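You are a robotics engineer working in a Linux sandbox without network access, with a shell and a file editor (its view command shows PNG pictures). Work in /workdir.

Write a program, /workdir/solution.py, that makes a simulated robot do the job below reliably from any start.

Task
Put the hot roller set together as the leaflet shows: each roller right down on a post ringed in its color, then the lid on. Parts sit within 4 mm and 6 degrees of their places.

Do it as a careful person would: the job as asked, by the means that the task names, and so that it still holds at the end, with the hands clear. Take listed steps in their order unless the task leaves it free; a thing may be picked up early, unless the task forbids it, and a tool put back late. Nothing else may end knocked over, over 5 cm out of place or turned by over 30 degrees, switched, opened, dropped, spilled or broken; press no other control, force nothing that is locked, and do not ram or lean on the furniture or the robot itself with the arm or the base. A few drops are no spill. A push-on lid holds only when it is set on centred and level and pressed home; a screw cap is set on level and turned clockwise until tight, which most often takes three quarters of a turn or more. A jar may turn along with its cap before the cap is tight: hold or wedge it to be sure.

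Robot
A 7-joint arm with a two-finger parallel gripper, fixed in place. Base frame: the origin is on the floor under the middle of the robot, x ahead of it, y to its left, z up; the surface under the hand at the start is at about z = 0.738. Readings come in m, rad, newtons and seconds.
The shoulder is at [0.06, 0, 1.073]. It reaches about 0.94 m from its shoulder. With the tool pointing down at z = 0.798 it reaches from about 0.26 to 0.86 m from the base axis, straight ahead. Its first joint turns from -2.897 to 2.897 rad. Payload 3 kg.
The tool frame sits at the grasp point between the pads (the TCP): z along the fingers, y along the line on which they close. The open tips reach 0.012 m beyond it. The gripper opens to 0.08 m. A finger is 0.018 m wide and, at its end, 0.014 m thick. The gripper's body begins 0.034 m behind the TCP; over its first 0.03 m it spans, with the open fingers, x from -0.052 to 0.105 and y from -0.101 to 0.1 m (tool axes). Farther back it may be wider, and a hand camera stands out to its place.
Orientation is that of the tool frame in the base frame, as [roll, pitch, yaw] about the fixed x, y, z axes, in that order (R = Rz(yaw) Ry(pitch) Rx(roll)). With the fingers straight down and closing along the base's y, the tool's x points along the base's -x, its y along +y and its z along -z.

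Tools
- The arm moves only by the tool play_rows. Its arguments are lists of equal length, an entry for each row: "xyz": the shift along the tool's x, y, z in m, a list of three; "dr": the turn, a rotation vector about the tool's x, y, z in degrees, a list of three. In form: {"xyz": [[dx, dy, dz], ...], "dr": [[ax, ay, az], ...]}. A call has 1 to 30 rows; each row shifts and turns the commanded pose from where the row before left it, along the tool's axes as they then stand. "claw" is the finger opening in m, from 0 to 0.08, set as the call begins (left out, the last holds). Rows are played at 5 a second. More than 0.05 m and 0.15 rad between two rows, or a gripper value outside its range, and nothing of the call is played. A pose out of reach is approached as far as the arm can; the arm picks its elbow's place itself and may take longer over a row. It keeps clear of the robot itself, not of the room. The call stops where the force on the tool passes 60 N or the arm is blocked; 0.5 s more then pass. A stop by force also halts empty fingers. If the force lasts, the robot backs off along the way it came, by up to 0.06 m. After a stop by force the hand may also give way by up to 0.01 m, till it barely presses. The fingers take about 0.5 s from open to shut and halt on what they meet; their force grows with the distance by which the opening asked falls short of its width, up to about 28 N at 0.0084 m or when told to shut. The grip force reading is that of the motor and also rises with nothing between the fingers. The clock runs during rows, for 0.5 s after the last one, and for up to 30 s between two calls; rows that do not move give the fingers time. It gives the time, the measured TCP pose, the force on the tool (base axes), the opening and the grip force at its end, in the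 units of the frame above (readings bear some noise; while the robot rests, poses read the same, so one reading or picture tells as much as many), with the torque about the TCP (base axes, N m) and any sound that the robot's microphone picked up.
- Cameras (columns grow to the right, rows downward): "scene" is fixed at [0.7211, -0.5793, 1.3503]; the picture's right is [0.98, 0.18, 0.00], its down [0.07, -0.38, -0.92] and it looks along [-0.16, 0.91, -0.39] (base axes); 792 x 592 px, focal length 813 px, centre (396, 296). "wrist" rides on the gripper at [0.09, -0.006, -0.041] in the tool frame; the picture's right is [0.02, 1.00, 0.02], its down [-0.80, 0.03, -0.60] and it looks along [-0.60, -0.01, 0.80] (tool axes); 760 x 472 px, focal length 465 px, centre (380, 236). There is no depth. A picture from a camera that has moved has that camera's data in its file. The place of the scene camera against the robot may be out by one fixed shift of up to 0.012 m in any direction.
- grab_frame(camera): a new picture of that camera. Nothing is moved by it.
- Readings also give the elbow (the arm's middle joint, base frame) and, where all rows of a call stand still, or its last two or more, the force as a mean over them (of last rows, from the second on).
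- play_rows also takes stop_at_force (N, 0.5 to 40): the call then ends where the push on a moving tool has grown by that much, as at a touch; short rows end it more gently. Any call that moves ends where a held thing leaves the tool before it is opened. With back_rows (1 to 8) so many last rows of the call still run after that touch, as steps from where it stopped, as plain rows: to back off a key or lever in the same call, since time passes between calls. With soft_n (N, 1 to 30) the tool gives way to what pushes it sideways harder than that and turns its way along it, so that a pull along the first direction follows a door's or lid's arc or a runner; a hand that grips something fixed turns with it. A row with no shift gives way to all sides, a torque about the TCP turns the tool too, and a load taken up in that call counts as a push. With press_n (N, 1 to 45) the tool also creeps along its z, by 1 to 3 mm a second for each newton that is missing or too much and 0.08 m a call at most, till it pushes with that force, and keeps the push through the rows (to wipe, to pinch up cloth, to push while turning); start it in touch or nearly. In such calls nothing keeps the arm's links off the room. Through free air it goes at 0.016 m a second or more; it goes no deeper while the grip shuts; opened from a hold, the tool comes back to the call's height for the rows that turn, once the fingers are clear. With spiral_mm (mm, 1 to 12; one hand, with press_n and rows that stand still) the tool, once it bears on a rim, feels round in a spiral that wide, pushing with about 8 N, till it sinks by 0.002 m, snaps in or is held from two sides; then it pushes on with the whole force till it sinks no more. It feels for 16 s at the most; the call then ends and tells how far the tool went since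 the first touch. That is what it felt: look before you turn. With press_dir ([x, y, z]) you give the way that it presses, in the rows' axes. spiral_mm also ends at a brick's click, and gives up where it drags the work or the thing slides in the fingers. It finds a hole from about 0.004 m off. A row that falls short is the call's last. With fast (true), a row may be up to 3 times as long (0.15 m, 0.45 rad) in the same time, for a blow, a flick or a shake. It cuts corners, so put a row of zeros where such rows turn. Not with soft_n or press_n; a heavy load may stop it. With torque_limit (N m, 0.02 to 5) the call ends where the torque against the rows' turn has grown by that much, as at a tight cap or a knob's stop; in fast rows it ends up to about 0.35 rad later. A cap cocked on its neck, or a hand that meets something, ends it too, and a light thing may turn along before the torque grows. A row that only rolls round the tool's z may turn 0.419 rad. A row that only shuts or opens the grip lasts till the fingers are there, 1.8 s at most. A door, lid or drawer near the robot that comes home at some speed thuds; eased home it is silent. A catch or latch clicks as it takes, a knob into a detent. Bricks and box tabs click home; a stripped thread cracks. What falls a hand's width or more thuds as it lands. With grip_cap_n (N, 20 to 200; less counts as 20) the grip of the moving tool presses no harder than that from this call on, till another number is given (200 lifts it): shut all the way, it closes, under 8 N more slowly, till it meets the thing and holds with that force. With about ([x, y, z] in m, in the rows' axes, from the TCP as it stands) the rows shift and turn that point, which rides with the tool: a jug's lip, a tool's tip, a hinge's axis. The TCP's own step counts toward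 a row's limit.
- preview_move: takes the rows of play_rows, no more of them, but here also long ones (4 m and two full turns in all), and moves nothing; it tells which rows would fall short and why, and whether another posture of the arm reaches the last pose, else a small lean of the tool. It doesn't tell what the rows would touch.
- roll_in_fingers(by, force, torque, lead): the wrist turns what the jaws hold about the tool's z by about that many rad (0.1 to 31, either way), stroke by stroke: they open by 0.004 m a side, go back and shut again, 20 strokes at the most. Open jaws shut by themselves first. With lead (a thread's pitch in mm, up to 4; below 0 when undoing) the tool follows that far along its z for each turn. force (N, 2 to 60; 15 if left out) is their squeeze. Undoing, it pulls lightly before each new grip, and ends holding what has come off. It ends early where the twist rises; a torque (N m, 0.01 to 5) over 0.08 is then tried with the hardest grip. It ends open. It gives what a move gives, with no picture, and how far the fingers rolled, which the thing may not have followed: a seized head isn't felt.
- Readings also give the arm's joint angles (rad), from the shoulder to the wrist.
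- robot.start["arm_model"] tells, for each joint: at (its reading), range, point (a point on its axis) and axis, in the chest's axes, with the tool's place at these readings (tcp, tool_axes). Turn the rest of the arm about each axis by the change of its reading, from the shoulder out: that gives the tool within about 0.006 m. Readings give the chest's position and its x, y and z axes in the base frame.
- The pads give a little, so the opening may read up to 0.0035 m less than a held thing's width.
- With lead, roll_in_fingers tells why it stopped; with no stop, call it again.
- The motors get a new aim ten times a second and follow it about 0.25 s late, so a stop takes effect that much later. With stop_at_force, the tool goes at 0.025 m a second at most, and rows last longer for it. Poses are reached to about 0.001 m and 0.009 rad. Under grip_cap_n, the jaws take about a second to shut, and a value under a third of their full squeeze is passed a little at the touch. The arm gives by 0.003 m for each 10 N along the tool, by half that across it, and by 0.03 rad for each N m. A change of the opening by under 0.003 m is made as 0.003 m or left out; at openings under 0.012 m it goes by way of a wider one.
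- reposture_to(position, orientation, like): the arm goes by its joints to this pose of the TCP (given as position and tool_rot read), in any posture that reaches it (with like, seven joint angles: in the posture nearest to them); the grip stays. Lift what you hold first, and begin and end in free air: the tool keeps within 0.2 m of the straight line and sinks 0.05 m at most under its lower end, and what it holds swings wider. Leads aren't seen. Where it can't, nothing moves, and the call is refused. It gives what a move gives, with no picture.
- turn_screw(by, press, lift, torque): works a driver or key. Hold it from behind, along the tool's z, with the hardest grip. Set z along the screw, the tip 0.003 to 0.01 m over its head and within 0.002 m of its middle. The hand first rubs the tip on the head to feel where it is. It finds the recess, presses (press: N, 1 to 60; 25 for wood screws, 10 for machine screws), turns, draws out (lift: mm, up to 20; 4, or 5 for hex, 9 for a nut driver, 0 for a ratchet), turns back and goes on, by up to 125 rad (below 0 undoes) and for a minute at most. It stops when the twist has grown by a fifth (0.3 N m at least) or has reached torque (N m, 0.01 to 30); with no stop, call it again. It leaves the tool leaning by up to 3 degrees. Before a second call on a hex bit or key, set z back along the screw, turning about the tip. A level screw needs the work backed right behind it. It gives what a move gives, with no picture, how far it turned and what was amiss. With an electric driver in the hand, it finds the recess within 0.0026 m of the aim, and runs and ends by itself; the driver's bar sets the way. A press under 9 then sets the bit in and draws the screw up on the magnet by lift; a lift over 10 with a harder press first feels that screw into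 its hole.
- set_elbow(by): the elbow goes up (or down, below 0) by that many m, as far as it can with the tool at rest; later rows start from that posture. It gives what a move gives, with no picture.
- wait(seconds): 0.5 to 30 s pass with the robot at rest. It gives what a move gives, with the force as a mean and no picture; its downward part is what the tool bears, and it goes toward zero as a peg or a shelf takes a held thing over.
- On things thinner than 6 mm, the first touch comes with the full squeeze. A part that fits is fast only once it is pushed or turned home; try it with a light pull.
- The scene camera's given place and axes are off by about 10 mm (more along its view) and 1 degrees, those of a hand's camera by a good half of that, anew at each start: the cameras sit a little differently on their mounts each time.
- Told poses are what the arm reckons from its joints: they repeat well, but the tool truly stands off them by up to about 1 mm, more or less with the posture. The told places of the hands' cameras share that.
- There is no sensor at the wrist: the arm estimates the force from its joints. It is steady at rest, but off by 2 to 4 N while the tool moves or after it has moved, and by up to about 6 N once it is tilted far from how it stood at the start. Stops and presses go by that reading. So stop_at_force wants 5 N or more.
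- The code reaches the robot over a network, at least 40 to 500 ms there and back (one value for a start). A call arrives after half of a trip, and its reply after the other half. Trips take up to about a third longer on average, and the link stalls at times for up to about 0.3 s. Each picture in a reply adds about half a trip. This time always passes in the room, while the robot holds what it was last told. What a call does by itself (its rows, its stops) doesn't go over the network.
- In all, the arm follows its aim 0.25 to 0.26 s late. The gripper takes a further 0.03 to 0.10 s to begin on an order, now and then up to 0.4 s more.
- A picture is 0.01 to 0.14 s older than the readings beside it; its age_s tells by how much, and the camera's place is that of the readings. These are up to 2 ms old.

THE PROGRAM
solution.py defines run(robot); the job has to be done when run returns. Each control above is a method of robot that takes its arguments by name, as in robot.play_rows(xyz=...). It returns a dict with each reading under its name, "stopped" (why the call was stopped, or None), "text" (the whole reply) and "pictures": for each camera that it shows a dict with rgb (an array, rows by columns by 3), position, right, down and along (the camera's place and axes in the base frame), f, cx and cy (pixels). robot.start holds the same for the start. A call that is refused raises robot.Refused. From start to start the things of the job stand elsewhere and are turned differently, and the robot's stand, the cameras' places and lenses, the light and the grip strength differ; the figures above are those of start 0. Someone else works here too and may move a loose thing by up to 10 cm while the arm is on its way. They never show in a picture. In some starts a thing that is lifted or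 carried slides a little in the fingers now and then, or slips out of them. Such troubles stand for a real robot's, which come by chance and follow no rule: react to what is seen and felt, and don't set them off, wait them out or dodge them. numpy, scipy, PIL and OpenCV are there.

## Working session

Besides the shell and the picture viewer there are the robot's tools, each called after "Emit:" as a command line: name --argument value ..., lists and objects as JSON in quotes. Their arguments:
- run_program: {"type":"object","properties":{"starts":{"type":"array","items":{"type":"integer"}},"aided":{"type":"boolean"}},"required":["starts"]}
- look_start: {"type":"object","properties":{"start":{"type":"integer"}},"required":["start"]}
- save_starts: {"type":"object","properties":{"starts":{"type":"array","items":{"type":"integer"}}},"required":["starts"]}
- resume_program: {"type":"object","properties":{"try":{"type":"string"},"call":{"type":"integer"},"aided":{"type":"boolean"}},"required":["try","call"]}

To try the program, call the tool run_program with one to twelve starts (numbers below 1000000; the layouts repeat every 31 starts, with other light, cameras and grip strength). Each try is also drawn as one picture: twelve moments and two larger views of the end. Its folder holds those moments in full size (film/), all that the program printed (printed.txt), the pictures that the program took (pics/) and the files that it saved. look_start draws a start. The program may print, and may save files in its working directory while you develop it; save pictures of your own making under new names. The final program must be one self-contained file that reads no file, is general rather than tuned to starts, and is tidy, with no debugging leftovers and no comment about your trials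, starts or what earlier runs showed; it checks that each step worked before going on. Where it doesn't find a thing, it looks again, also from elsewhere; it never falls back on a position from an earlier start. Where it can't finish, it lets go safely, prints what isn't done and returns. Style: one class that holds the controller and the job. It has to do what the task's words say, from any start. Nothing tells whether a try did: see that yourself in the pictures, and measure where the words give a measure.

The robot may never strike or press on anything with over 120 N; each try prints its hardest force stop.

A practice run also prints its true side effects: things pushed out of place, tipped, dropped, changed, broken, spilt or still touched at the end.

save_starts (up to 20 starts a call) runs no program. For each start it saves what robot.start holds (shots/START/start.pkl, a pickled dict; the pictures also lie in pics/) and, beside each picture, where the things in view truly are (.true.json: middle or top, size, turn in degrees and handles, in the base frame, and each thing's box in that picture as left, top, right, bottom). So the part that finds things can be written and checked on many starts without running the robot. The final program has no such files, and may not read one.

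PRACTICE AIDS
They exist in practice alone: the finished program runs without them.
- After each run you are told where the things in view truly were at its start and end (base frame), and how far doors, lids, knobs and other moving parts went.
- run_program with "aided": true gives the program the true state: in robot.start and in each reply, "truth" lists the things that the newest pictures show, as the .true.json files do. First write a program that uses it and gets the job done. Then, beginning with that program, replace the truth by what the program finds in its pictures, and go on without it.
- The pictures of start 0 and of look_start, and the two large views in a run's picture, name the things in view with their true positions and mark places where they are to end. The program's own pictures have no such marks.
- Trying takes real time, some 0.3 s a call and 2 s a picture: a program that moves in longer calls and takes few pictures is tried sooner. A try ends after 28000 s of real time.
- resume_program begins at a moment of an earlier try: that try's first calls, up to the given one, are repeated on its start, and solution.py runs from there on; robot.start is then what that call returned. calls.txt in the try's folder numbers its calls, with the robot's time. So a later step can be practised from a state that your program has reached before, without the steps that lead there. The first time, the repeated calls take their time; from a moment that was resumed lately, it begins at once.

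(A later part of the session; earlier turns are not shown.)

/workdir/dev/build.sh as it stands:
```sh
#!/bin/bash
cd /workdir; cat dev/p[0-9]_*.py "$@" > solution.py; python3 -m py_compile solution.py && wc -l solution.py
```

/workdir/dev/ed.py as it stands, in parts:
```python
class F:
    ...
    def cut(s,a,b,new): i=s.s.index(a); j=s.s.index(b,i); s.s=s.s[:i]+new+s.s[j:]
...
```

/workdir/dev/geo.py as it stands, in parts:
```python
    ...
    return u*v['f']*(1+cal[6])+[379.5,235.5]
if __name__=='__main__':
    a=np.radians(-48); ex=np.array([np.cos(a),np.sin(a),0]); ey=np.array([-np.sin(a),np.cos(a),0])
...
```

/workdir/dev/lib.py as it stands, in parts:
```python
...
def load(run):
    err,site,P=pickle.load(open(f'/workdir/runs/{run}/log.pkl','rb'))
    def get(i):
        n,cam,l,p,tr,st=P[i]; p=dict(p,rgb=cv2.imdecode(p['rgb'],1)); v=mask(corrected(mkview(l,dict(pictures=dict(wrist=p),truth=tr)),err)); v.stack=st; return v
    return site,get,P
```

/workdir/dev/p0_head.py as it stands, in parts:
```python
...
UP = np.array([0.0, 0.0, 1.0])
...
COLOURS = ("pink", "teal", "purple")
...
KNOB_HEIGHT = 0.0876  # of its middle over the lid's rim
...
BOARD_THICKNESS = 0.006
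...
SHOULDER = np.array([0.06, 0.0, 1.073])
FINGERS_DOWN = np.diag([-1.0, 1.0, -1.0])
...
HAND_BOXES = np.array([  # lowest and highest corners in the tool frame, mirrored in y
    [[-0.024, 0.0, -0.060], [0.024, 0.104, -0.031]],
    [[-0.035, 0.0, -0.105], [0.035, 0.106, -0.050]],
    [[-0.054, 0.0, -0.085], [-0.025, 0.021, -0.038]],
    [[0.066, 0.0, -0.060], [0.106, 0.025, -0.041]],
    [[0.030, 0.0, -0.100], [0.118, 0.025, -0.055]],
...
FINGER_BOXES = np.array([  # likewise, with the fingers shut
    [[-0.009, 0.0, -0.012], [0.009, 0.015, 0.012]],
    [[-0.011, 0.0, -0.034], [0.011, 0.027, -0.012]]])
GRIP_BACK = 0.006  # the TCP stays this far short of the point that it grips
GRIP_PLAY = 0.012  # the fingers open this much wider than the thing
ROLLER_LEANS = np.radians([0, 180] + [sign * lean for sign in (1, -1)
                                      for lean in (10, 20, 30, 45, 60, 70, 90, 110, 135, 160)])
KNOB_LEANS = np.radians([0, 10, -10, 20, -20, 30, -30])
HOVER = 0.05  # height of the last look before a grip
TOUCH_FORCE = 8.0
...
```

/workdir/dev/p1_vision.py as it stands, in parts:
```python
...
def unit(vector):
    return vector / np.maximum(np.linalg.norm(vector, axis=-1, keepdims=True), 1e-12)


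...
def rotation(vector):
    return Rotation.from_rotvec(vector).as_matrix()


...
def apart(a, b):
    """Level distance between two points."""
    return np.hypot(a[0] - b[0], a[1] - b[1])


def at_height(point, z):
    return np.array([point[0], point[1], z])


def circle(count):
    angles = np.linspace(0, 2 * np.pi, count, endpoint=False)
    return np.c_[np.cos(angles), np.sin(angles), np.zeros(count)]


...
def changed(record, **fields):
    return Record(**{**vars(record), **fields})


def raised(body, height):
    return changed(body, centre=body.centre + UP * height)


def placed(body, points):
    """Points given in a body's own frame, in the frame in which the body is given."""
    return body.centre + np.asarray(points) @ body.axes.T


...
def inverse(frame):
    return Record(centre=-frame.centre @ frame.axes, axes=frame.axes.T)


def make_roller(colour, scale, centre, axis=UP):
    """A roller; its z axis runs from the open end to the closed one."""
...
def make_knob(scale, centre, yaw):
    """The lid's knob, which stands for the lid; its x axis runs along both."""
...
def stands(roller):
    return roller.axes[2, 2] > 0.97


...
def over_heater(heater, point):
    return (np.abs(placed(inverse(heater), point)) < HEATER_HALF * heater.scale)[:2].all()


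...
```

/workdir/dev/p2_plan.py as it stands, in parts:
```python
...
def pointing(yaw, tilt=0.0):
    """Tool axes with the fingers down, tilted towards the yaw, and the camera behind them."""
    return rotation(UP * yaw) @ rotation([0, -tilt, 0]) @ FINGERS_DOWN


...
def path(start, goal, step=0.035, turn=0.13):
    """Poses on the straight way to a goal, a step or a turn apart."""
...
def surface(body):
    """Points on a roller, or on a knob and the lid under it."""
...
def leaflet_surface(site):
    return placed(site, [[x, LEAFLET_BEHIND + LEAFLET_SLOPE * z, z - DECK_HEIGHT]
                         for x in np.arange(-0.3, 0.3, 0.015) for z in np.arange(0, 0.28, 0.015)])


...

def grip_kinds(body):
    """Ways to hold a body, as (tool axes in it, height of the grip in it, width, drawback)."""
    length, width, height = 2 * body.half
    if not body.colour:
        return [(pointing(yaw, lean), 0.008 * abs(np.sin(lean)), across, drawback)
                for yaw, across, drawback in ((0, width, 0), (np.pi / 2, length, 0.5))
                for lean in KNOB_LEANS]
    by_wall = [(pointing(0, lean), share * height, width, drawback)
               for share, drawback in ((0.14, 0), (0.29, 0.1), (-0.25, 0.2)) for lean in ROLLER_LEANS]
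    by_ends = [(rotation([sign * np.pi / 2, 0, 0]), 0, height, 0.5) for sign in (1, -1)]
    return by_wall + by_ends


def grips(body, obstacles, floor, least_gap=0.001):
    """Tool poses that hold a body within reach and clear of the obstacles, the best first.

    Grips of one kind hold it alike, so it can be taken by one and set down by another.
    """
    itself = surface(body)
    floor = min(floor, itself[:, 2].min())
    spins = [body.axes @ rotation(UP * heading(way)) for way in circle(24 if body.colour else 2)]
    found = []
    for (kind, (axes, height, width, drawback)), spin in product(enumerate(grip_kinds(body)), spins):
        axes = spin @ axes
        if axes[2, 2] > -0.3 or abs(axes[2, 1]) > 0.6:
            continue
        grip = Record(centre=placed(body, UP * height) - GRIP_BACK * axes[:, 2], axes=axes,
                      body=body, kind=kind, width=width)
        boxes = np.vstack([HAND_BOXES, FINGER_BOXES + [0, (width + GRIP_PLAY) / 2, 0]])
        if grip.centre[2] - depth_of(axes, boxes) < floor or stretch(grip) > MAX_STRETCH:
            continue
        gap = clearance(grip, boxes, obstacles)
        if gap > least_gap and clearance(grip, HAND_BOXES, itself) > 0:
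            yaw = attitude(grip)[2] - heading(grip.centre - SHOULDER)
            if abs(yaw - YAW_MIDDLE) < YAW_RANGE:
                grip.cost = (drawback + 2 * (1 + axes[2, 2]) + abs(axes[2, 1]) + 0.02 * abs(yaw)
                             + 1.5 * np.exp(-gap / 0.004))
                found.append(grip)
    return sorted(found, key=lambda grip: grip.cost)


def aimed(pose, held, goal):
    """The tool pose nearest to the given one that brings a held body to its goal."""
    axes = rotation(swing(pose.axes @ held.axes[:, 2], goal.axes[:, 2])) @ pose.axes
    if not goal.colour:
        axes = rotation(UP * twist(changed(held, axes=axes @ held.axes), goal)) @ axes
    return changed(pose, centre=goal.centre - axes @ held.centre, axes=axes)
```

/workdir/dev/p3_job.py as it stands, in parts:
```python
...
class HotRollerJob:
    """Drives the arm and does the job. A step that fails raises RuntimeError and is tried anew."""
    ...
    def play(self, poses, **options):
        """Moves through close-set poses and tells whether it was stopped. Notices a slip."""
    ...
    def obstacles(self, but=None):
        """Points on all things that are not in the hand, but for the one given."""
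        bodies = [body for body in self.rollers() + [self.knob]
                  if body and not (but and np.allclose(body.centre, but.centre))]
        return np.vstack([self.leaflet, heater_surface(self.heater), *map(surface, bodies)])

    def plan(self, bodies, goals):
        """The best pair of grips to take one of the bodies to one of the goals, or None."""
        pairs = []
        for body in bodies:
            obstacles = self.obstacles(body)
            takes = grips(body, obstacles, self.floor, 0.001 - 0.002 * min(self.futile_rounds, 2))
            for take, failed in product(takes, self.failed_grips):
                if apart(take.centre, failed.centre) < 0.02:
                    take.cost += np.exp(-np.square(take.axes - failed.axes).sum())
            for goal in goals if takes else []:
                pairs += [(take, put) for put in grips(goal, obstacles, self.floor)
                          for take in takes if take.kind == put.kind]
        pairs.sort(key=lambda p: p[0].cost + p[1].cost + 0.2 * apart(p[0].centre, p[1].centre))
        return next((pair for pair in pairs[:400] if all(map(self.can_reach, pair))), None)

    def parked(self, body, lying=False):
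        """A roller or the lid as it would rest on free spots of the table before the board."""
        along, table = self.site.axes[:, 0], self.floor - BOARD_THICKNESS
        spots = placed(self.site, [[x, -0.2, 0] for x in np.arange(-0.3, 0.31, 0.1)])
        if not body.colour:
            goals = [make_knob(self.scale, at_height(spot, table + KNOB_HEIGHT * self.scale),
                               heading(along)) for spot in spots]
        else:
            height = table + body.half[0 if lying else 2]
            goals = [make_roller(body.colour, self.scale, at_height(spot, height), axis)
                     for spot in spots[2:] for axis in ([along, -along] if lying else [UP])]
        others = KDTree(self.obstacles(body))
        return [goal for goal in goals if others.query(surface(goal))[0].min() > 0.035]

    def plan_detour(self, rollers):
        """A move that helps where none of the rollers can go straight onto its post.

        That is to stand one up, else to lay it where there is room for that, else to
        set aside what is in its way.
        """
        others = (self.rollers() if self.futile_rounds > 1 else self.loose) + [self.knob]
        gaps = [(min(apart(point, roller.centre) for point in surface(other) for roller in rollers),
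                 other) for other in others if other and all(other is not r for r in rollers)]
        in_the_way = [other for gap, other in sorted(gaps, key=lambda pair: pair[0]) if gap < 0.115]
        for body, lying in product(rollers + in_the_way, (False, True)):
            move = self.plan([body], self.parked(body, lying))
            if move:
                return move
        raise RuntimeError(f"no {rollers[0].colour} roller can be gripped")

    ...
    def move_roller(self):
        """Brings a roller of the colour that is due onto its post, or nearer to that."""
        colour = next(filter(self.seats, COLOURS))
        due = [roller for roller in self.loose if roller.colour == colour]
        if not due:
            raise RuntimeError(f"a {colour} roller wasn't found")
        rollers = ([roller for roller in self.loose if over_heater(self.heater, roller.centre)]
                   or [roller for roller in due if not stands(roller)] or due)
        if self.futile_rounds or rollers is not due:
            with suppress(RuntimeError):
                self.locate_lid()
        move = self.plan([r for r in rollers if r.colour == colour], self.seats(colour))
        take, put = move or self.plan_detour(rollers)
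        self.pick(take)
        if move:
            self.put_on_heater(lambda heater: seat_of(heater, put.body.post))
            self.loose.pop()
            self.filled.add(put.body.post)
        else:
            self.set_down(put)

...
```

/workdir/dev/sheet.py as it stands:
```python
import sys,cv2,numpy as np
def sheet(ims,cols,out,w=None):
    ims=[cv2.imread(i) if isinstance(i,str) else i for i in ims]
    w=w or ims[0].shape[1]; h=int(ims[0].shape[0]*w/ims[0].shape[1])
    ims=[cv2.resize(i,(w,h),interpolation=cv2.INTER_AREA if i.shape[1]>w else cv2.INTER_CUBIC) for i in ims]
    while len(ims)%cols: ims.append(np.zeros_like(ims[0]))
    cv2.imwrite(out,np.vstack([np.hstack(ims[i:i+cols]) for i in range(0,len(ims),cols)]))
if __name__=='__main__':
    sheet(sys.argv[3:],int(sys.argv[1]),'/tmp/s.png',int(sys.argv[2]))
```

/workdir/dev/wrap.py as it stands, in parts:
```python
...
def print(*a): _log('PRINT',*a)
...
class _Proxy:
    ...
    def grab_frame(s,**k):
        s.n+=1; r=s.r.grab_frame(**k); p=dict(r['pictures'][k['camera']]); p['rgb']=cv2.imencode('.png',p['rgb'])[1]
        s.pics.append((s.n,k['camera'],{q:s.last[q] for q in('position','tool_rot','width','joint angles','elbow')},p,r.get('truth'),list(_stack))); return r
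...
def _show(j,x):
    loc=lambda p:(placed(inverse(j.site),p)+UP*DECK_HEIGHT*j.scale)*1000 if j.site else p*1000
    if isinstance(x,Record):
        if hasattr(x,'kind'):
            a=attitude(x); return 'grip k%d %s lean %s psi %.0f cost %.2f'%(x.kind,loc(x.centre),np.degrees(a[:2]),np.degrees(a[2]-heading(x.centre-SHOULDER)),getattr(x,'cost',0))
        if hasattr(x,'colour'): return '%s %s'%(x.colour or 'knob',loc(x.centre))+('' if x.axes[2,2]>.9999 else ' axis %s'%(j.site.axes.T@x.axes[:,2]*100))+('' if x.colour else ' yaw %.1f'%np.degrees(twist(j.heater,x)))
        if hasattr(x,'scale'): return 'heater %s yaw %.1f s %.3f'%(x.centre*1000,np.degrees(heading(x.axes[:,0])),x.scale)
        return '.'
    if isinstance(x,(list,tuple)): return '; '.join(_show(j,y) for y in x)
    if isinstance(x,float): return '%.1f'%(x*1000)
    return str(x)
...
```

View /workdir/runs/013_start117/film.png

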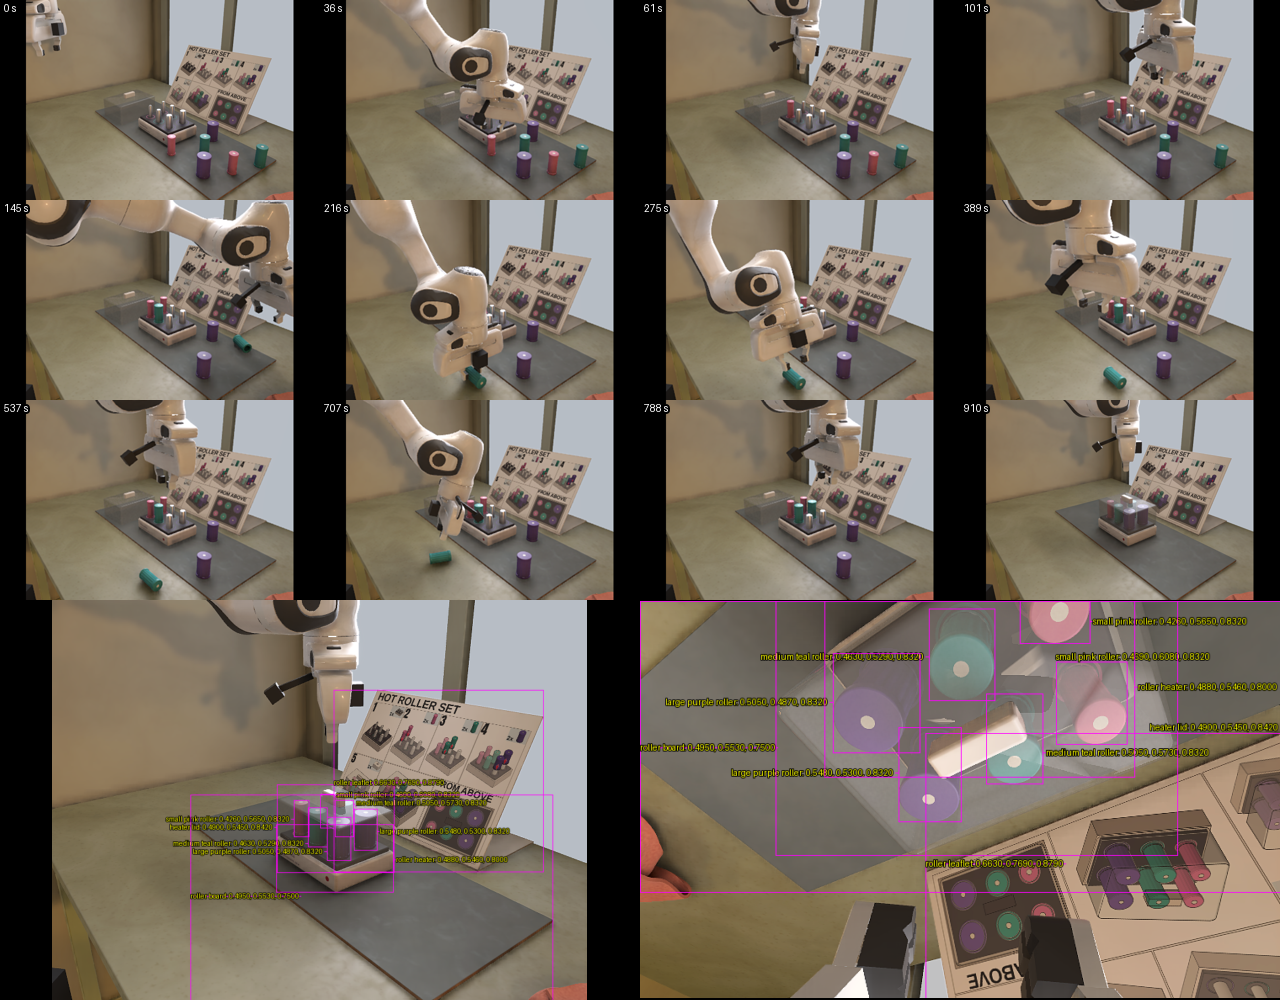

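```bash
cd /workdir && grep -vE 'check_posts|sight_knob|locate_lid|reposture|inspect' runs/013_start117/out.txt | sed 's/purple [^;]*; //g' | cut -c1-200 | awk '/^282/{p=1} p' | head -24; for s in 113 118 121; do grep -B2 -A12 'no longer' runs/013_start$s/out.txt | grep -E 'locate_rollers|plan g|pick' | cut -c1-260; echo; done
```

```text
282/p99 t570 plan grip k27 [ 222.  -212.5   14.7] lean [-0. 44.] psi -74 cost 0.87; grip k27 [ -2.1  31.7 102.3] lean [  0. -45.] psi 98 cost 1.07
285/p100 t581 lower 0.8; [-1.2, 0.4, 0.5]
286/p100 t582 pick [12.1  0.  19.1]; 31.0
    call 288 585.5 row 12: the held thing left the tool; 0.0 {'heard': 'thud, thud'} ['put_on_heater', 'travel'] [ 193.9 -180.9  152.1]
PRINT Setback: it slipped out of the fingers.
306/p108 t619 locate_rollers teal [  36.3 -280.4   10.2] axis [89.1 45.4  2.1]
316/p112 t636 plan grip k27 [  56.4 -270.2   15. ] lean [-0.  43.8] psi -66 cost 0.69; grip k27 [ -2.1  31.7 102.3] lean [  0. -45.] psi 98 cost 1.15
319/p113 t646 lower -0.2; [-0.4, -0.1, 0.6]
320/p113 t648 pick [13.  -0.  18.8]; 31.0
    call 322 651.3 row 12: the held thing left the tool; 0.0 {'heard': 'thud'} ['put_on_heater', 'travel'] [  47.5 -221.2  151.8]
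PRINT Setback: it slipped out of the fingers.
339/p120 t681 locate_rollers teal [  58.8 -225.7   10.3] axis [34.7 93.8  0.2]
347/p124 t698 plan None
349/p124 t698 plan grip k17 [  62.6 -215.5   16. ] lean [  0.  -19.9] psi 158 cost 0.37; grip k17 [  94.5 -201.4   36.6] lean [-0. 70.] psi 107 cost 1.36
353/p125 t712 lower 0.1; [0.6, 0.8, 1.4]
354/p125 t714 pick [-7.7 -0.   9.1]; 28.5
359/p126 t730 lower -0.1; [1.5, -0.2, 3.6]
361/p126 t735 set_down 
369/p130 t750 locate_rollers teal [ 100.5 -201.    27.9]
371/p130 t750 plan grip k0 [ 100.5 -201.    42.7] lean [ 0. -0.] psi 2 cost 0.01; grip k0 [-6.2 30.6 94.5] lean [0. 0.] psi -52 cost 0.09
374/p131 t758 lower -0.3; [0.7, -1.1, 0.6]
375/p131 t760 pick [ 0.3 -0.  14.6]; 30.4
381/p132 t771 lower -0.3; [0.5, -1.0, 0.4]
389/p135 t786 locate_rollers purple [143.5  89.1  32.1]
59/p19 t111 locate_rollers purple [ 280.1 -103.2   32.1]; teal [251.2  95.3  31.2]; purple [190.2  99.6  31.1]; teal [174.5   5.   31.5]
61/p19 t111 plan grip k0 [174.5   5.   46.3] lean [ 0. -0.] psi 138 cost 0.06; grip k0 [-6.1 30.2 93.4] lean [0. 0.] psi 46 cost 0.09
80/p27 t152 locate_rollers purple [ 279.9 -103.1   32. ]; teal [250.9  95.2  31.2]; purple [189.8  99.5  31.3]; teal [128.5  98.2  16.3] axis [-48.2  87.6   0.3]
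90/p31 t170 plan grip k67 [128.6  98.2  22.3] lean [-0.2  0. ] psi 124 cost 1.82; grip k67 [ 100.  -200.    16.1] lean [-0.  0.] psi 5 cost 0.51
94/p32 t185 pick [-0.3  0.   7.5]; 62.6

95/p27 t155 locate_rollers purple [275.9 -63.8  31.8]; purple [146.8  95.2  31.3]
97/p27 t155 plan grip k0 [146.8  95.2  45.9] lean [0. 0.] psi -9 cost 0.01; grip k0 [51.8 29.9 92.4] lean [0. 0.] psi 43 cost 0.08
115/p35 t186 locate_rollers purple [275.6 -64.   32.1]; purple [200.2   7.5  19.5] axis [ 51.2 -85.9  -0.2]
125/p39 t202 plan grip k19 [203.6   1.8  25.1] lean [ 0.  19.9] psi 42 cost 0.41; grip k19 [ 106.6 -200.    19. ] lean [ 0. 20.] psi 93 cost 0.16
129/p40 t213 pick [-8.2 -0.   2.7]; 35.4

55/p17 t103 locate_rollers teal [343.7  85.   30. ]; purple [261.6 -89.7  31.1]; teal [141.   24.   31.3]; purple [204.6 125.6  30.5]
57/p17 t103 plan grip k0 [141.   24.   45.8] lean [ 0. -0.] psi 100 cost 0.05; grip k0 [-6.  29.5 91.4] lean [0. 0.] psi 42 cost 0.09
75/p25 t139 locate_rollers teal [344.4  86.4  28.9]; purple [261.6 -89.6  31. ]; purple [204.5 125.6  30.8]; teal [183.  -60.   15.8] axis [ 48.  -87.7  -0.3]
87/p30 t160 plan grip k18 [187.1 -67.5  21.8] lean [ 0.  -0.2] psi 31 cost 0.13; grip k18 [ 108.5 -200.    15.8] lean [ 0. -0.] psi 82 cost 0.04
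91/p31 t173 pick [-8.8  0.   6.6]; 28.1
```

```bash
cd /workdir && sed -n '284,290p' runs/013_start117/calls.txt | cut -c1-200; cat > /tmp/x.py <<'E'

def run(robot):
    np.set_printoptions(precision=1,suppress=True)
    j=HotRollerJob(robot); out=[]
    def rep():
        r=robot.grab_frame(camera='wrist'); T=[x for x in r['truth'] if 'teal' in x['name']]
        x=min(T,key=lambda x:np.linalg.norm(x['centre']-j.tool.centre)) if T else None
        print(j.width, x and (placed(inverse(j.tool),x['centre'])*1000,x['tilt']))
    rep()
    for k in range(3):
        j.play(path(j.tool,raised(j.tool,.06))); rep()
    for k in range(4):
        j.play(path(j.tool,changed(j.tool,axes=rotation(UP*.4)@j.tool.axes@rotation([0,-.3,0])))); rep()
E
dev/build.sh /tmp/x.py
```

```text
284 577.2 s grab_frame
285 580.6 s play_rows
286 581.9 s play_rows
287 582.6 s preview_move
288 585.5 s play_rows
289 587.1 s play_rows
290 588.4 s play_rows
1376 solution.py
```

Emit:
resume_program --try "013_start117" --call 286 --aided true

```text
start 117: the program ran to its end; ended at 598 s after 15 calls; force stops 0; side effects: none; picture: runs/014_start117/film.png
truly, at the start (base frame, m): small pink roller middle [0.522, 0.399, 0.784], turned -154.0 degrees; small pink roller middle [0.7, 0.328, 0.784], turned -93.0 degrees; medium teal roller middle [0.784, 0.374, 0.784], turned 32.0 degrees; medium teal roller middle [0.624, 0.413, 0.784], turned -146.0 degrees; large purple roller middle [0.62, 0.307, 0.784], turned 18.0 degrees; large purple roller middle [0.653, 0.509, 0.784], turned 133.0 degrees; heater lid middle [0.315, 0.678, 0.802], turned 51.0 degrees
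truly, at the end (base frame, m): small pink roller middle [0.426, 0.565, 0.832], turned -138.0 degrees; small pink roller middle [0.469, 0.608, 0.832], turned -94.0 degrees; medium teal roller middle [0.571, 0.201, 0.763], turned -117.0 degrees; medium teal roller middle [0.463, 0.529, 0.832], turned 168.0 degrees; large purple roller middle [0.62, 0.307, 0.784], turned 18.0 degrees; large purple roller middle [0.653, 0.509, 0.784], turned 133.0 degrees; heater lid middle [0.315, 0.678, 0.802], turned 51.0 degrees; roller heater middle [0.488, 0.546, 0.8], turned -45.0 degrees; roller board middle [0.495, 0.553, 0.75], turned -44.0 degrees; coral towel middle [0.847, 0.148, 0.768], its own corners [[0.738, 0.198, 0.753], [0.788, 0.095, 0.753], [0.859, -0.003, 0.754], [0.774, 0.207, 0.789]], 29% lying open
0.031 (array([12.9,  0.9, 18.8]), 90)
0.031 (array([11.9,  0.3, 19. ]), 90)
0.031 (array([13. ,  0.6, 18.8]), 90)
0.031 (array([12.8, -0. , 18.7]), 90)
0.0 (array([-157.2,   -7.9,  127.8]), 90)
0.0 (array([-102.3,  -40.3,  170.5]), 90)
0.0 (array([-27.4, -64.8, 190.5]), 90)
0.0 (array([ 56.1, -80.6, 177.6]), 90)
```

```bash
cd /workdir && cat > /tmp/x.py <<'E'

def run(robot):
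    np.set_printoptions(precision=1,suppress=True)
    j=HotRollerJob(robot); out=[]
    def rep():
        r=robot.grab_frame(camera='wrist'); T=[x for x in r['truth'] if 'teal' in x['name']]
        x=min(T,key=lambda x:np.linalg.norm(x['centre']-j.tool.centre)) if T else None
        print(r.get('time'),j.width, x and (placed(inverse(j.tool),x['centre'])*1000,x['tilt']))
    rep()
    j.play(path(j.tool,raised(j.tool,.05))); rep()
    for k in range(6):
        j.play(path(j.tool,changed(j.tool,axes=j.tool.axes@rotation([0,-.1,0])))); rep()
        if j.width<.01: return
    for k in range(3):
        j.play(path(j.tool,changed(j.tool,centre=j.tool.centre+[-.03,0,0]))); rep()
        if j.width<.01: return
E
dev/build.sh /tmp/x.py
```

```text
1379 solution.py
```

Emit:
resume_program --try "013_start117" --call 286 --aided true

```text
start 117: the program ran to its end; ended at 598 s after 21 calls; force stops 0; side effects: roller medium is still touched; picture: runs/015_start117/film.png
truly, at the start (base frame, m): small pink roller middle [0.522, 0.399, 0.784], turned -154.0 degrees; small pink roller middle [0.7, 0.328, 0.784], turned -93.0 degrees; medium teal roller middle [0.784, 0.374, 0.784], turned 32.0 degrees; medium teal roller middle [0.624, 0.413, 0.784], turned -146.0 degrees; large purple roller middle [0.62, 0.307, 0.784], turned 18.0 degrees; large purple roller middle [0.653, 0.509, 0.784], turned 133.0 degrees; heater lid middle [0.315, 0.678, 0.802], turned 51.0 degrees
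truly, at the end (base frame, m): small pink roller middle [0.426, 0.565, 0.832], turned -138.0 degrees; small pink roller middle [0.469, 0.608, 0.832], turned -94.0 degrees; medium teal roller middle [0.397, 0.25, 0.801], turned -87.0 degrees; medium teal roller middle [0.463, 0.529, 0.832], turned 168.0 degrees; large purple roller middle [0.62, 0.307, 0.784], turned 18.0 degrees; large purple roller middle [0.653, 0.509, 0.784], turned 133.0 degrees; heater lid middle [0.315, 0.678, 0.802], turned 51.0 degrees; roller heater middle [0.488, 0.546, 0.8], turned -45.0 degrees; roller board middle [0.495, 0.553, 0.75], turned -44.0 degrees
None 0.031 (array([12.9,  0.9, 18.8]), 90)
None 0.031 (array([12.6,  0.9, 18.7]), 90)
None 0.031 (array([12.7,  0.4, 19.2]), 85)
None 0.031 (array([12.8,  0.1, 18.9]), 79)
None 0.031 (array([13. , -0.1, 18.9]), 73)
None 0.031 (array([12.4,  0.4, 18.9]), 68)
None 0.031 (array([13.1,  0.3, 18.9]), 61)
None 0.031 (array([13.4,  0.1, 18.8]), 56)
None 0.031 (array([12.8,  0.4, 18.5]), 56)
None 0.031 (array([12.7,  0.8, 18.2]), 56)
None 0.031 (array([12.5,  0.4, 19.2]), 56)
```

```bash
cd /workdir && for d in runs/00[5789]_* runs/012_*; do grep -q 'no longer' $d/out.txt && { echo $d; grep -B1 -A12 -m1 'no longer' $d/out.txt | grep -E 'locate_rollers|plan g|locate_lid' | head -3 | sed 's/; grip.*//' | cut -c1-200; }; done; ls shots | wc -l; ls shots/1/pics; python3 -c "
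import json;print([(t['name'],t.get('centre')) for t in (lambda j: j if isinstance(j,list) else j.get('things',j))(json.load(open('shots/1/pics/000_scene.true.json')))]); print(json.load(open('shots/1/pics/000_scene.true.json'))[-2:])" | cut -c1-1500
```

```text
runs/008_start21
89/p28 t154 plan grip k0 [148.1  -5.7  44.9] lean [0. 0.] psi 57 cost 0.05
105/p35 t184 locate_rollers purple [ 268.2 -102.5   31.6]; purple [192.7  76.7  29.8]; teal [143.7 -93.1  29.2]
107/p35 t184 plan grip k0 [143.7 -93.1  43.7] lean [0. 0.] psi 42 cost 0.02
runs/008_start22
65/p21 t112 plan grip k0 [275.2  79.3  46.2] lean [0. 0.] psi -36 cost 0.02
79/p27 t141 locate_rollers teal [244.9  28.8  31.8]; purple [153.6  87.2  31.8]; teal [134.6   6.8  32.3]; purple [ 264.6 -122.6   31.7]
81/p27 t141 plan grip k0 [244.9  28.8  46.6] lean [ 0. -0.] psi 52 cost 0.03
runs/012_start102
117/p32 t195 plan grip k0 [261.5 -85.4  45.7] lean [0. 0.] psi -1 cost 0.01
127/p36 t212 locate_rollers purple [285.9 -21.9  30.8]
135/p40 t228 locate_lid knob [-257.5  -20.5   86.5] yaw -1.2; False
runs/012_start103
77/p22 t122 plan grip k0 [264.5  90.2  44.1] lean [0. 0.] psi 43 cost 0.03
87/p26 t138 locate_rollers teal [264.4  36.2  29.8]; purple [292.3 -92.   30.7]; purple [172.7 104.8  30.4]
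97/p31 t157 locate_lid knob [-253.7   36.6   83.9] yaw 67.8; False
runs/012_start104
488/p200 t999 plan grip k64 [-61.6 -32.7  92.9] lean [ -1.2 -44.7] psi -65 cost 0.90
506/p208 t1036 locate_rollers teal [305.9  79.9  31.8]; purple [263.  -87.7  32.9]; purple [191.4  75.2  31.5]; teal [149.   11.4  32.4]; pink [293.3  32.   33.7]; pink [-58.2 -31.   74.5] axis [  -0.
514/p212 t1052 locate_lid knob [-284.3   37.    90.2] yaw 35.9; False
runs/012_start105
57/p17 t98 plan grip k0 [145.4  14.9  45.4] lean [0. 0.] psi 113 cost 0.05
75/p25 t134 locate_rollers teal [275.2 100.5  30.3]; purple [ 270.4 -103.2   32. ]; purple [195.8  84.5  31.1]; teal [145.8 -74.7  16.1] axis [  5.  -99.9   0.1]
83/p29 t151 locate_lid knob [-223.5   17.8   88.2] yaw 86.4; False
runs/012_start106
117/p32 t216 plan grip k0 [269.2 -61.7  45.7] lean [-0.  0.] psi 0 cost 0.01
127/p36 t235 locate_rollers purple [234.9   0.8  30.6]
135/p40 t252 locate_lid knob [-248.2  -32.6   86.7] axis [ -1.7  -1.  100. ] yaw -15.7; False
36
000_scene.json
000_scene.png
000_scene.true.json
000_wrist.json
000_wrist.png
000_wrist.true.json
[('small pink roller', [0.558, 0.359, 0.779]), ('small pink roller', [0.697, 0.324, 0.779]), ('medium teal roller', [0.791, 0.341, 0.779]), ('medium teal roller', [0.615, 0.447, 0.779]), ('large purple roller', [0.634, 0.268, 0.779]), ('large purple roller', [0.668, 0.469, 0.779]), ('heater lid', [0.32, 0.671, 0.796]), ('roller heater', [0.493, 0.509, 0.793]), ('roller board', [0.5, 0.515, 0.746])]Traceback (most recent call last):
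  File "<string>", line 2, in <module>
    import json;print([(t['name'],t.get('centre')) for t in (lambda j: j if isinstance(j,list) else j.get('things',j))(json.load(open('shots/1/pics/000_scene.true.json')))]); print(json.load(open('shots/1/pics/000_scene.true.json'))[-2:])
                                                                                                                                                                                     ~~~~~~~~~~~~~~~~~~~~~~~~~~~~~~~~~~~~~~~~~~~~~~~~~~~^^^^^
KeyError: slice(-2, None, None)
```

```bash
cd /workdir && nproc; python3 -c "
import json;j=json.load(open('shots/1/pics/000_scene.true.json'));print(j.keys());print(j['things'][-3:])" | cut -c1-900
cat > dev/mc.py <<'E'
import os; os.environ['OMP_NUM_THREADS']='1'; os.environ['OPENBLAS_NUM_THREADS']='1'
from lib import *
import json,multiprocessing as mp,collections
L=[]
for n in range(31):
    T={}
    for f in glob.glob(f'/workdir/shots/{n}/pics/*.true.json'):
        for t in json.load(open(f))['things']: T[t['name'],tuple(np.round(t['centre'],2))]=t
    T=list(T.values())
    if any(t['name']=='roller heater' for t in T) and sum(t['name'].endswith('roller') for t in T)==6 and any(t['name']=='heater lid' for t in T): L.append(T)
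class J(HotRollerJob):
    def read(s,r): s.tool=Record(centre=np.array([.4,.2,1.]),axes=FINGERS_DOWN)
    def can_reach(s,g): return True
    def locate_lid(s): pass
    def pick(s,g):
        s.futile_rounds=0; s.loose=[r for r in s.loose if r is not g.body]; s.filled.discard(getattr(g.body,'post',None)); s.log.append('k%s'%g.kind if g.body.colour else 'lid')
    def put_on_heater(s,seat): s.loose.append(None); s.log[-1]+='P'
    def set_down(s,g):
        if g.body.colour: s.loose.append(g.body); s.log[-1]+='S' if stands(g.body) else 'L'
        else: s.knob=g.body
    def shove(s,a,b):
        s.futile_rounds=0; s.loose=[r if r is not a.body else changed(r,centre=r.centre+unit(b.centre-a.centre)*.04) for r in s.loose]; s.log.append('push')
def one(seed):
    rng=np.random.default_rng(seed); T=L[seed%len(L)]; j=J(Record(start=None)); j.log=[]
    h=[t for t in T if t['name']=='roller heater'][0]; l=[t for t in T if t['name']=='heater lid'][0]; R=[t for t in T if t['name'].endswith('roller')]
    j.scale=sc=rng.uniform(.97,1.03); j.floor=R[0]['centre'][2]-.031*sc
    j.heater=j.site=Record(centre=at_height(h['centre'],j.floor+.047*sc),axes=rotation(UP*np.radians(h[YK])),scale=sc); j.leaflet=leaflet_surface(j.site)
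    j.knob=make_knob(sc,at_height(l['centre'],j.floor+KNOB_HEIGHT*sc),np.radians(l[YK]))
    R=[make_roller(t['name'].split()[1],sc,np.array(t['centre'])) for t in R]; R.sort(key=lambda r:(COLOURS.index(r.colour),apart(r.centre,j.site.centre)))
    k=rng.integers(6); j.filled=set([1,0,3,2,5,4][:k]); j.loose=R[k+1:]; O=KDTree(j.obstacles()[len(j.leaflet):])
    while 1:
        d=circle(360)[rng.integers(360)]
        if MODE=='push': c=R[k].centre+d*rng.uniform(.08,.11); d=rotation(UP*rng.normal(0,.1))@d
        else: c=placed(j.site,[rng.uniform(-.3,.45),rng.uniform(-.3,.2),0])
        p=placed(inverse(j.site),c); on=abs(p[1]-.01)<BY and abs(p[0])<BX
        r=make_roller(R[k].colour,sc,at_height(c,j.floor+R[k].half[0]-.006*(not on)),d)
        if O.query(surface(r))[0].min()>.006 and not over_heater(j.heater,c) and apart(c,j.knob.centre)>.07 and placed(inverse(j.site),surface(r))[:,1].max()<.195: break
    j.loose=[r]+j.loose; t=time.time()
    for n in range(14):
        if len(j.filled)==6 or all(map(stands,j.loose)) and n and not j.futile_rounds: break
        try: j.move_roller()
        except RuntimeError:
            j.futile_rounds+=1; j.log.append('x')
            if j.futile_rounds>2: j.log.append('FAIL'); break
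    else: j.log.append('LOOP')
    return seed,r.colour,(p[:2]*1000).round(),(j.site.axes.T@d*10)[:2].round(),'%.2f'%apart(c,SHOULDER),' '.join(j.log),time.time()-t
MODE=sys.argv[1]; b=[t for T in L for t in T if t['name']=='roller board'][0]; YK=[k for k in b if k in('turn','yaw','turned')][0]; BX,BY=b['size'][0]/2,b['size'][1]/2
if __name__=='__main__':
    with mp.Pool() as P: out=P.map(one,range(int(sys.argv[2])),1)
    print(len(L),BX,BY,collections.Counter(o[5] for o in out).most_common(14),'%.1fs'%np.mean([o[-1] for o in out]))
    bad=[o for o in out if 'FAIL' in o[5] or 'LOOP' in o[5]]; print(len(bad),'bad')
    for o in bad[:25]: print(*o[:-1])
E
time python3 dev/mc.py push 120
```

```text
2
dict_keys(['time_s', 'things'])
[{'name': 'heater lid', 'centre': [0.32, 0.671, 0.796], 'size': [0.172, 0.124, 0.094], 'yaw': 32.0, 'tilt': 0, 'foot_top_z': [0.749, 0.843], 'box': [213, 310, 354, 399]}, {'name': 'roller heater', 'centre': [0.493, 0.509, 0.793], 'size': [0.175, 0.128, 0.09], 'yaw': -46.0, 'tilt': 0, 'foot_top_z': [0.749, 0.838], 'box': [296, 340, 465, 465]}, {'name': 'roller board', 'centre': [0.5, 0.515, 0.746], 'size': [0.659, 0.281, 0.006], 'yaw': -46.0, 'tilt': 0, 'foot_top_z': [0.743, 0.749], 'box': [180, 346, 702, 592]}]
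17 0.3395 0.14 [('k5P', 13), ('k16P', 11), ('k27P', 9), ('k67L k27P', 6), ('k6P', 5), ('k16S', 5), ('k29P', 4), ('k19L k27P', 4), ('k18L k27P', 3), ('k67L k5P', 3), ('k66L k27P', 3), ('k38P', 3), ('k8L k27P', 3), ('k17P', 3)] 3.3s
10 bad
5 pink [194.   4.] [ 2. 10.] 0.62 k0S k66L k63L k63L k63L k63L k63L k63L k63L k63L k63L k63L k63L k63L LOOP
7 purple [140. 151.] [-7.  7.] 0.78 x x x FAIL
22 teal [232.  98.] [-9.  4.] 0.72 k52L k9L k9L k9L k9L k9L k9L k9L k9L k9L k9L k9L k9L k9L LOOP
29 teal [290. -23.] [ -1. -10.] 0.60 k19L k9L k9L k9L k9L k9L k9L k9L k9L k9L k9L k9L k9L k9L LOOP
38 pink [304.  69.] [ 1. 10.] 0.73 k53L k8L k8L k8L k8L k8L k8L k8L k8L k8L k8L k8L k8L k8L LOOP
56 teal [121. 133.] [-2. 10.] 0.73 k22S k9L k8L k8L k8L k8L k8L k8L k8L k8L k8L k8L k8L k8L LOOP
58 teal [338. 158.] [8. 6.] 0.84 x x x FAIL
76 teal [137. 102.] [-6.  8.] 0.72 k0S k52L k8L k8L k8L k8L k8L k8L k8L k8L k8L k8L k8L k8L LOOP
101 purple [ 64. 100.] [-10.   0.] 0.80 x x k0S k0P x x k0S k0P x x k0S k0P x x LOOP
118 teal [373. 132.] [10.  2.] 0.83 k52L k19L k19L k19L k19L k19L k19L k19L k19L k19L k19L k19L k19L k19L LOOP
real	3m26.996s
user	6m24.701s
sys	0m1.791s
```

```bash
cd /workdir && cat > /tmp/e.py <<'E'
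import sys; sys.path.insert(0,'dev')
from ed import F
with F('p0_head.py') as f:
    f.rep('''ROLLER_LEANS = np.radians([0, 180] + [sign * lean for sign in (1, -1)
                                      for lean in (10, 20, 30, 45, 60, 70, 90, 110, 135, 160)])
KNOB_LEANS = np.radians([0, 10, -10, 20, -20, 30, -30])
''','''WALL_GRIPS = [  # where along a roller, in its lengths; the drawback; leans off its axis in degrees
    (0.14, 0.0, (0, 10, 20, 30, 45, 60, 70, 90, 110, 135)),
    (0.29, 0.1, (0, 10, 20, 30, 90, 110)),
    (-0.25, 0.2, (70, 90, 110, 135, 160, 180))]
KNOB_LEANS = (0, 10, 20, 30)
''')
with F('p2_plan.py') as f:
    f.cut('def grip_kinds(body):','def grips(body','''def either_way(degrees):
    return np.radians(sorted({sign * angle % 360 for angle in degrees for sign in (1, -1)}))


def grip_kinds(body):
    """Ways to hold a body, as tool poses in its frame."""
    def kind(axes, height, width, drawback, back=GRIP_BACK):
        return Record(centre=UP * height - back * axes[:, 2], axes=axes, width=width, cost=drawback)

    length, width, height = 2 * body.half
    if not body.colour:
        return [kind(pointing(yaw, lean), 0.008 * abs(np.sin(lean)), across, drawback)
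                for yaw, across, drawback in ((0, width, 0), (np.pi / 2, length, 0.5))
                for lean in either_way(KNOB_LEANS)]
    kinds = [kind(rotation([lean, 0, 0]), 0, height, 0.5) for lean in either_way([90])]
    for share, drawback, leans in WALL_GRIPS:
        for lean in either_way(leans):
            sine, cosine, back = abs(np.sin(lean)), abs(np.cos(lean)), GRIP_BACK
            if sine > 0.6 and not drawback:  # as deep as the table allows round a lying roller
                back = max(0, FINGER_BOXES[0, 1] @ [cosine, 0, sine] + 0.002 - width / 2) / sine
            kinds.append(kind(pointing(0, lean), share * height, width, drawback, back))
    return kinds


''')
    f.rep('''    for (kind, (axes, height, width, drawback)), spin in product(enumerate(grip_kinds(body)), spins):
        axes = spin @ axes
''','''    for (number, kind), spin in product(enumerate(grip_kinds(body)), spins):
        axes = spin @ kind.axes
''')
    f.rep('''        grip = Record(centre=placed(body, UP * height) - GRIP_BACK * axes[:, 2], axes=axes,
                      body=body, kind=kind, width=width)
        boxes = np.vstack([HAND_BOXES, FINGER_BOXES + [0, (width + GRIP_PLAY) / 2, 0]])
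''','''        grip = changed(kind, centre=body.centre + spin @ kind.centre, axes=axes, body=body,
                       kind=number)
        boxes = np.vstack([HAND_BOXES, FINGER_BOXES + [0, (kind.width + GRIP_PLAY) / 2, 0]])
''')
    f.rep('''                grip.cost = (drawback + 2 * (1 + axes[2, 2]) + abs(axes[2, 1]) + 0.02 * abs(yaw)
                             + 1.5 * np.exp(-gap / 0.004))
''','''                grip.cost += (2 * (1 + axes[2, 2]) + abs(axes[2, 1]) + 0.02 * abs(yaw)
                              + 1.5 * np.exp(-gap / 0.004))
''')
with F('p3_job.py') as f:
    f.rep('''        others = KDTree(self.obstacles(body))
        return [goal for goal in goals if others.query(surface(goal))[0].min() > 0.035]
''','''        obstacles = self.obstacles(body)
        return [goal for goal in goals if apart(goal.centre, body.centre) > 0.04 * lying
                and has_room(goal, obstacles, self.floor)]
''')
    f.rep('''                   or [roller for roller in due if not stands(roller)] or due)''','''                   or [roller for roller in self.loose if not stands(roller)] or due)''')
with F('p2_plan.py') as f:
    f.rep('''def aimed(pose''','''def has_room(body, obstacles, floor):
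    """Whether a body is well clear of the obstacles, and so is a hand that takes it by its head."""
    return (KDTree(obstacles).query(surface(body))[0].min() > 0.035
            and any(grip.axes[:, 2] @ body.axes[:, 2] < -0.6
                    for grip in grips(body, obstacles, floor, 0.018)))


def aimed(pose''')
E
cat dev/ed.py; python3 /tmp/e.py; sed -i "s/'k%s'%g.kind if/('e' if g.kind<2 else '%d'%round(np.degrees(np.arccos(np.clip(-g.axes[:,2]@g.body.axes[:,2],-1,1))))) if/" dev/mc.py; time python3 dev/mc.py push 160
```

```text
class F:
    def __init__(s,p): s.p='/workdir/dev/'+p; s.s=open(s.p).read()
    def __enter__(s): return s
    def __exit__(s,e,*a):
        if e is None: open(s.p,'w').write(s.s)
    def cut(s,a,b,new): i=s.s.index(a); j=s.s.index(b,i); s.s=s.s[:i]+new+s.s[j:]
    def rep(s,a,b):
        assert a in s.s,a
        s.s=s.s.replace(a,b)
17 0.3395 0.14 [('45P', 24), ('eL 45P', 18), ('70S', 18), ('70P', 18), ('90L 45P', 16), ('90L 70S', 11), ('eL 70S', 10), ('110L 45P', 10), ('60S', 5), ('110L 70S', 5), ('60P', 3), ('0S 90L 70S', 2), ('x x x FAIL', 2), ('0S eL 45P', 2)] 2.0s
5 bad
7 purple [140. 151.] [-7.  7.] 0.78 x x x FAIL
58 teal [338. 158.] [8. 6.] 0.84 x x x FAIL
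76 teal [137. 102.] [-6.  8.] 0.72 0S x x x FAIL
101 purple [ 64. 100.] [-10.   0.] 0.80 x x 0S x x x FAIL
118 teal [373. 132.] [10.  2.] 0.83 90L 90L 90L 90L 90L 90L 90L 90L 90L 90L 90L 90L 90L 90L LOOP
real	2m38.162s
user	5m11.286s
sys	0m1.369s
```

```bash
cd /workdir && cat > dev/mc1.py <<'E'
import sys; seed=int(sys.argv[2])
from mc import *
op=J.plan
def plan(s,b,g):
    r=op(s,b,g); loc=lambda x:(placed(inverse(s.site),x.centre)[:2]*1000).round()
    if len(s.log)<4: print(s.log,[(x.colour,loc(x),len(grips(x,s.obstacles(x),s.floor))) for x in b],len(g),r and loc(r[1].body))
    return r
J.plan=plan; print(one(seed))
E
python3 dev/mc1.py push 118 | head -8;  python3 dev/mc1.py push 76 | head -12
```

```text
[] [('teal', array([373., 132.]), 3)] 1 None
[] [('teal', array([373., 132.]), 3)] 5 None
[] [('teal', array([373., 132.]), 3)] 4 [ 100. -200.]
['90L'] [('teal', array([ 100., -200.]), 29)] 1 None
['90L'] [('teal', array([ 100., -200.]), 29)] 4 None
['90L'] [('teal', array([ 100., -200.]), 29)] 3 [   0. -200.]
['90L', '90L'] [('teal', array([   0., -200.]), 23)] 1 None
['90L', '90L'] [('teal', array([   0., -200.]), 23)] 4 None
[] [('teal', array([137., 102.]), 0)] 2 None
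[] [('teal', array([137., 102.]), 0)] 5 None
[] [('teal', array([137., 102.]), 0)] 4 None
[] [('purple', array([199., 106.]), 155)] 5 [ 200. -200.]
['0S'] [('teal', array([137., 102.]), 2)] 2 None
['0S'] [('teal', array([137., 102.]), 2)] 4 None
['0S'] [('teal', array([137., 102.]), 2)] 2 None
['0S', 'x'] [('teal', array([137., 102.]), 2)] 2 None
['0S', 'x'] [('teal', array([137., 102.]), 2)] 4 None
['0S', 'x'] [('teal', array([137., 102.]), 2)] 2 None
['0S', 'x', 'x'] [('teal', array([137., 102.]), 2)] 2 None
['0S', 'x', 'x'] [('teal', array([137., 102.]), 2)] 4 None
```

```bash
cd /workdir && cat > /tmp/e.py <<'E'
import sys; sys.path.insert(0,'dev')
from ed import F
with F('p2_plan.py') as f:
    f.cut('def has_room(','def aimed(','''def roomy_kinds(body, obstacles, floor):
    """The kinds of grip in which a body and the hand are well clear of the obstacles."""
    if KDTree(obstacles).query(surface(body))[0].min() < 0.035:
        return set()
    return {grip.kind for grip in grips(body, obstacles, floor, 0.018)}


''')
with F('p3_job.py') as f:
    f.cut('    def parked(','    def plan_detour(','''    def parked(self, body, lying=False):
        """A roller or the lid as it would rest on free spots of the table before the board.

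        A roller is laid only so that it can be stood up from there.
        """
        table, obstacles = self.floor - BOARD_THICKNESS, self.obstacles(body)
        goals = []
        for spot in placed(self.site, [[x, -0.2, 0] for x in np.arange(-0.3, 0.31, 0.1)]):
            height = body.half[2] if body.colour else KNOB_HEIGHT * self.scale
            upright = changed(body, centre=at_height(spot, table + height), axes=self.site.axes)
            kinds = roomy_kinds(upright, obstacles, table)
            if kinds and not lying:
                goals.append(upright)
            elif kinds and body.colour and apart(spot, body.centre) > 0.04:
                laid = [make_roller(body.colour, self.scale, at_height(spot, table + body.half[0]),
                                    self.site.axes @ way) for way in circle(4)]
                goals += [goal for goal in laid if kinds & roomy_kinds(goal, obstacles, table)]
        return goals

''')
E
python3 /tmp/e.py; time python3 dev/mc.py push 240
```

```text
17 0.3395 0.14 [('45P', 36), ('70P', 29), ('70S', 28), ('90L 70S', 27), ('eL 45P', 17), ('eL 70S', 13), ('90L 45P', 13), ('60S', 10), ('110L 45P', 9), ('110L 70S', 9), ('eL 60P', 6), ('0S 90L 70S', 4), ('60P', 4), ('0S eL 45P', 3)] 3.0s
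3 bad
7 purple [140. 151.] [-7.  7.] 0.78 x x x FAIL
58 teal [338. 158.] [8. 6.] 0.84 x x x FAIL
101 purple [ 64. 100.] [-10.   0.] 0.80 x x 0S x x x FAIL
real	6m6.967s
user	12m1.923s
sys	0m2.519s
```

```bash
cd /workdir && python3 - <<'E'
import sys; sys.path.insert(0,'dev')
from ed import F
with F('wrap.py') as f:
    f.rep("return 'grip k%d %s lean","return 'grip k%s %s lean")
    f.rep("%(x.kind,loc(x.centre)","%('e' if abs(x.axes[:,1]@x.body.axes[:,2])>.9 else '%.0f'%np.degrees(np.arctan2(x.axes[:,0]@x.body.axes[:,2],-x.axes[:,2]@x.body.axes[:,2])),loc(x.centre)")
E
dev/build.sh dev/wrap.py
```

```text
1457 solution.py
```

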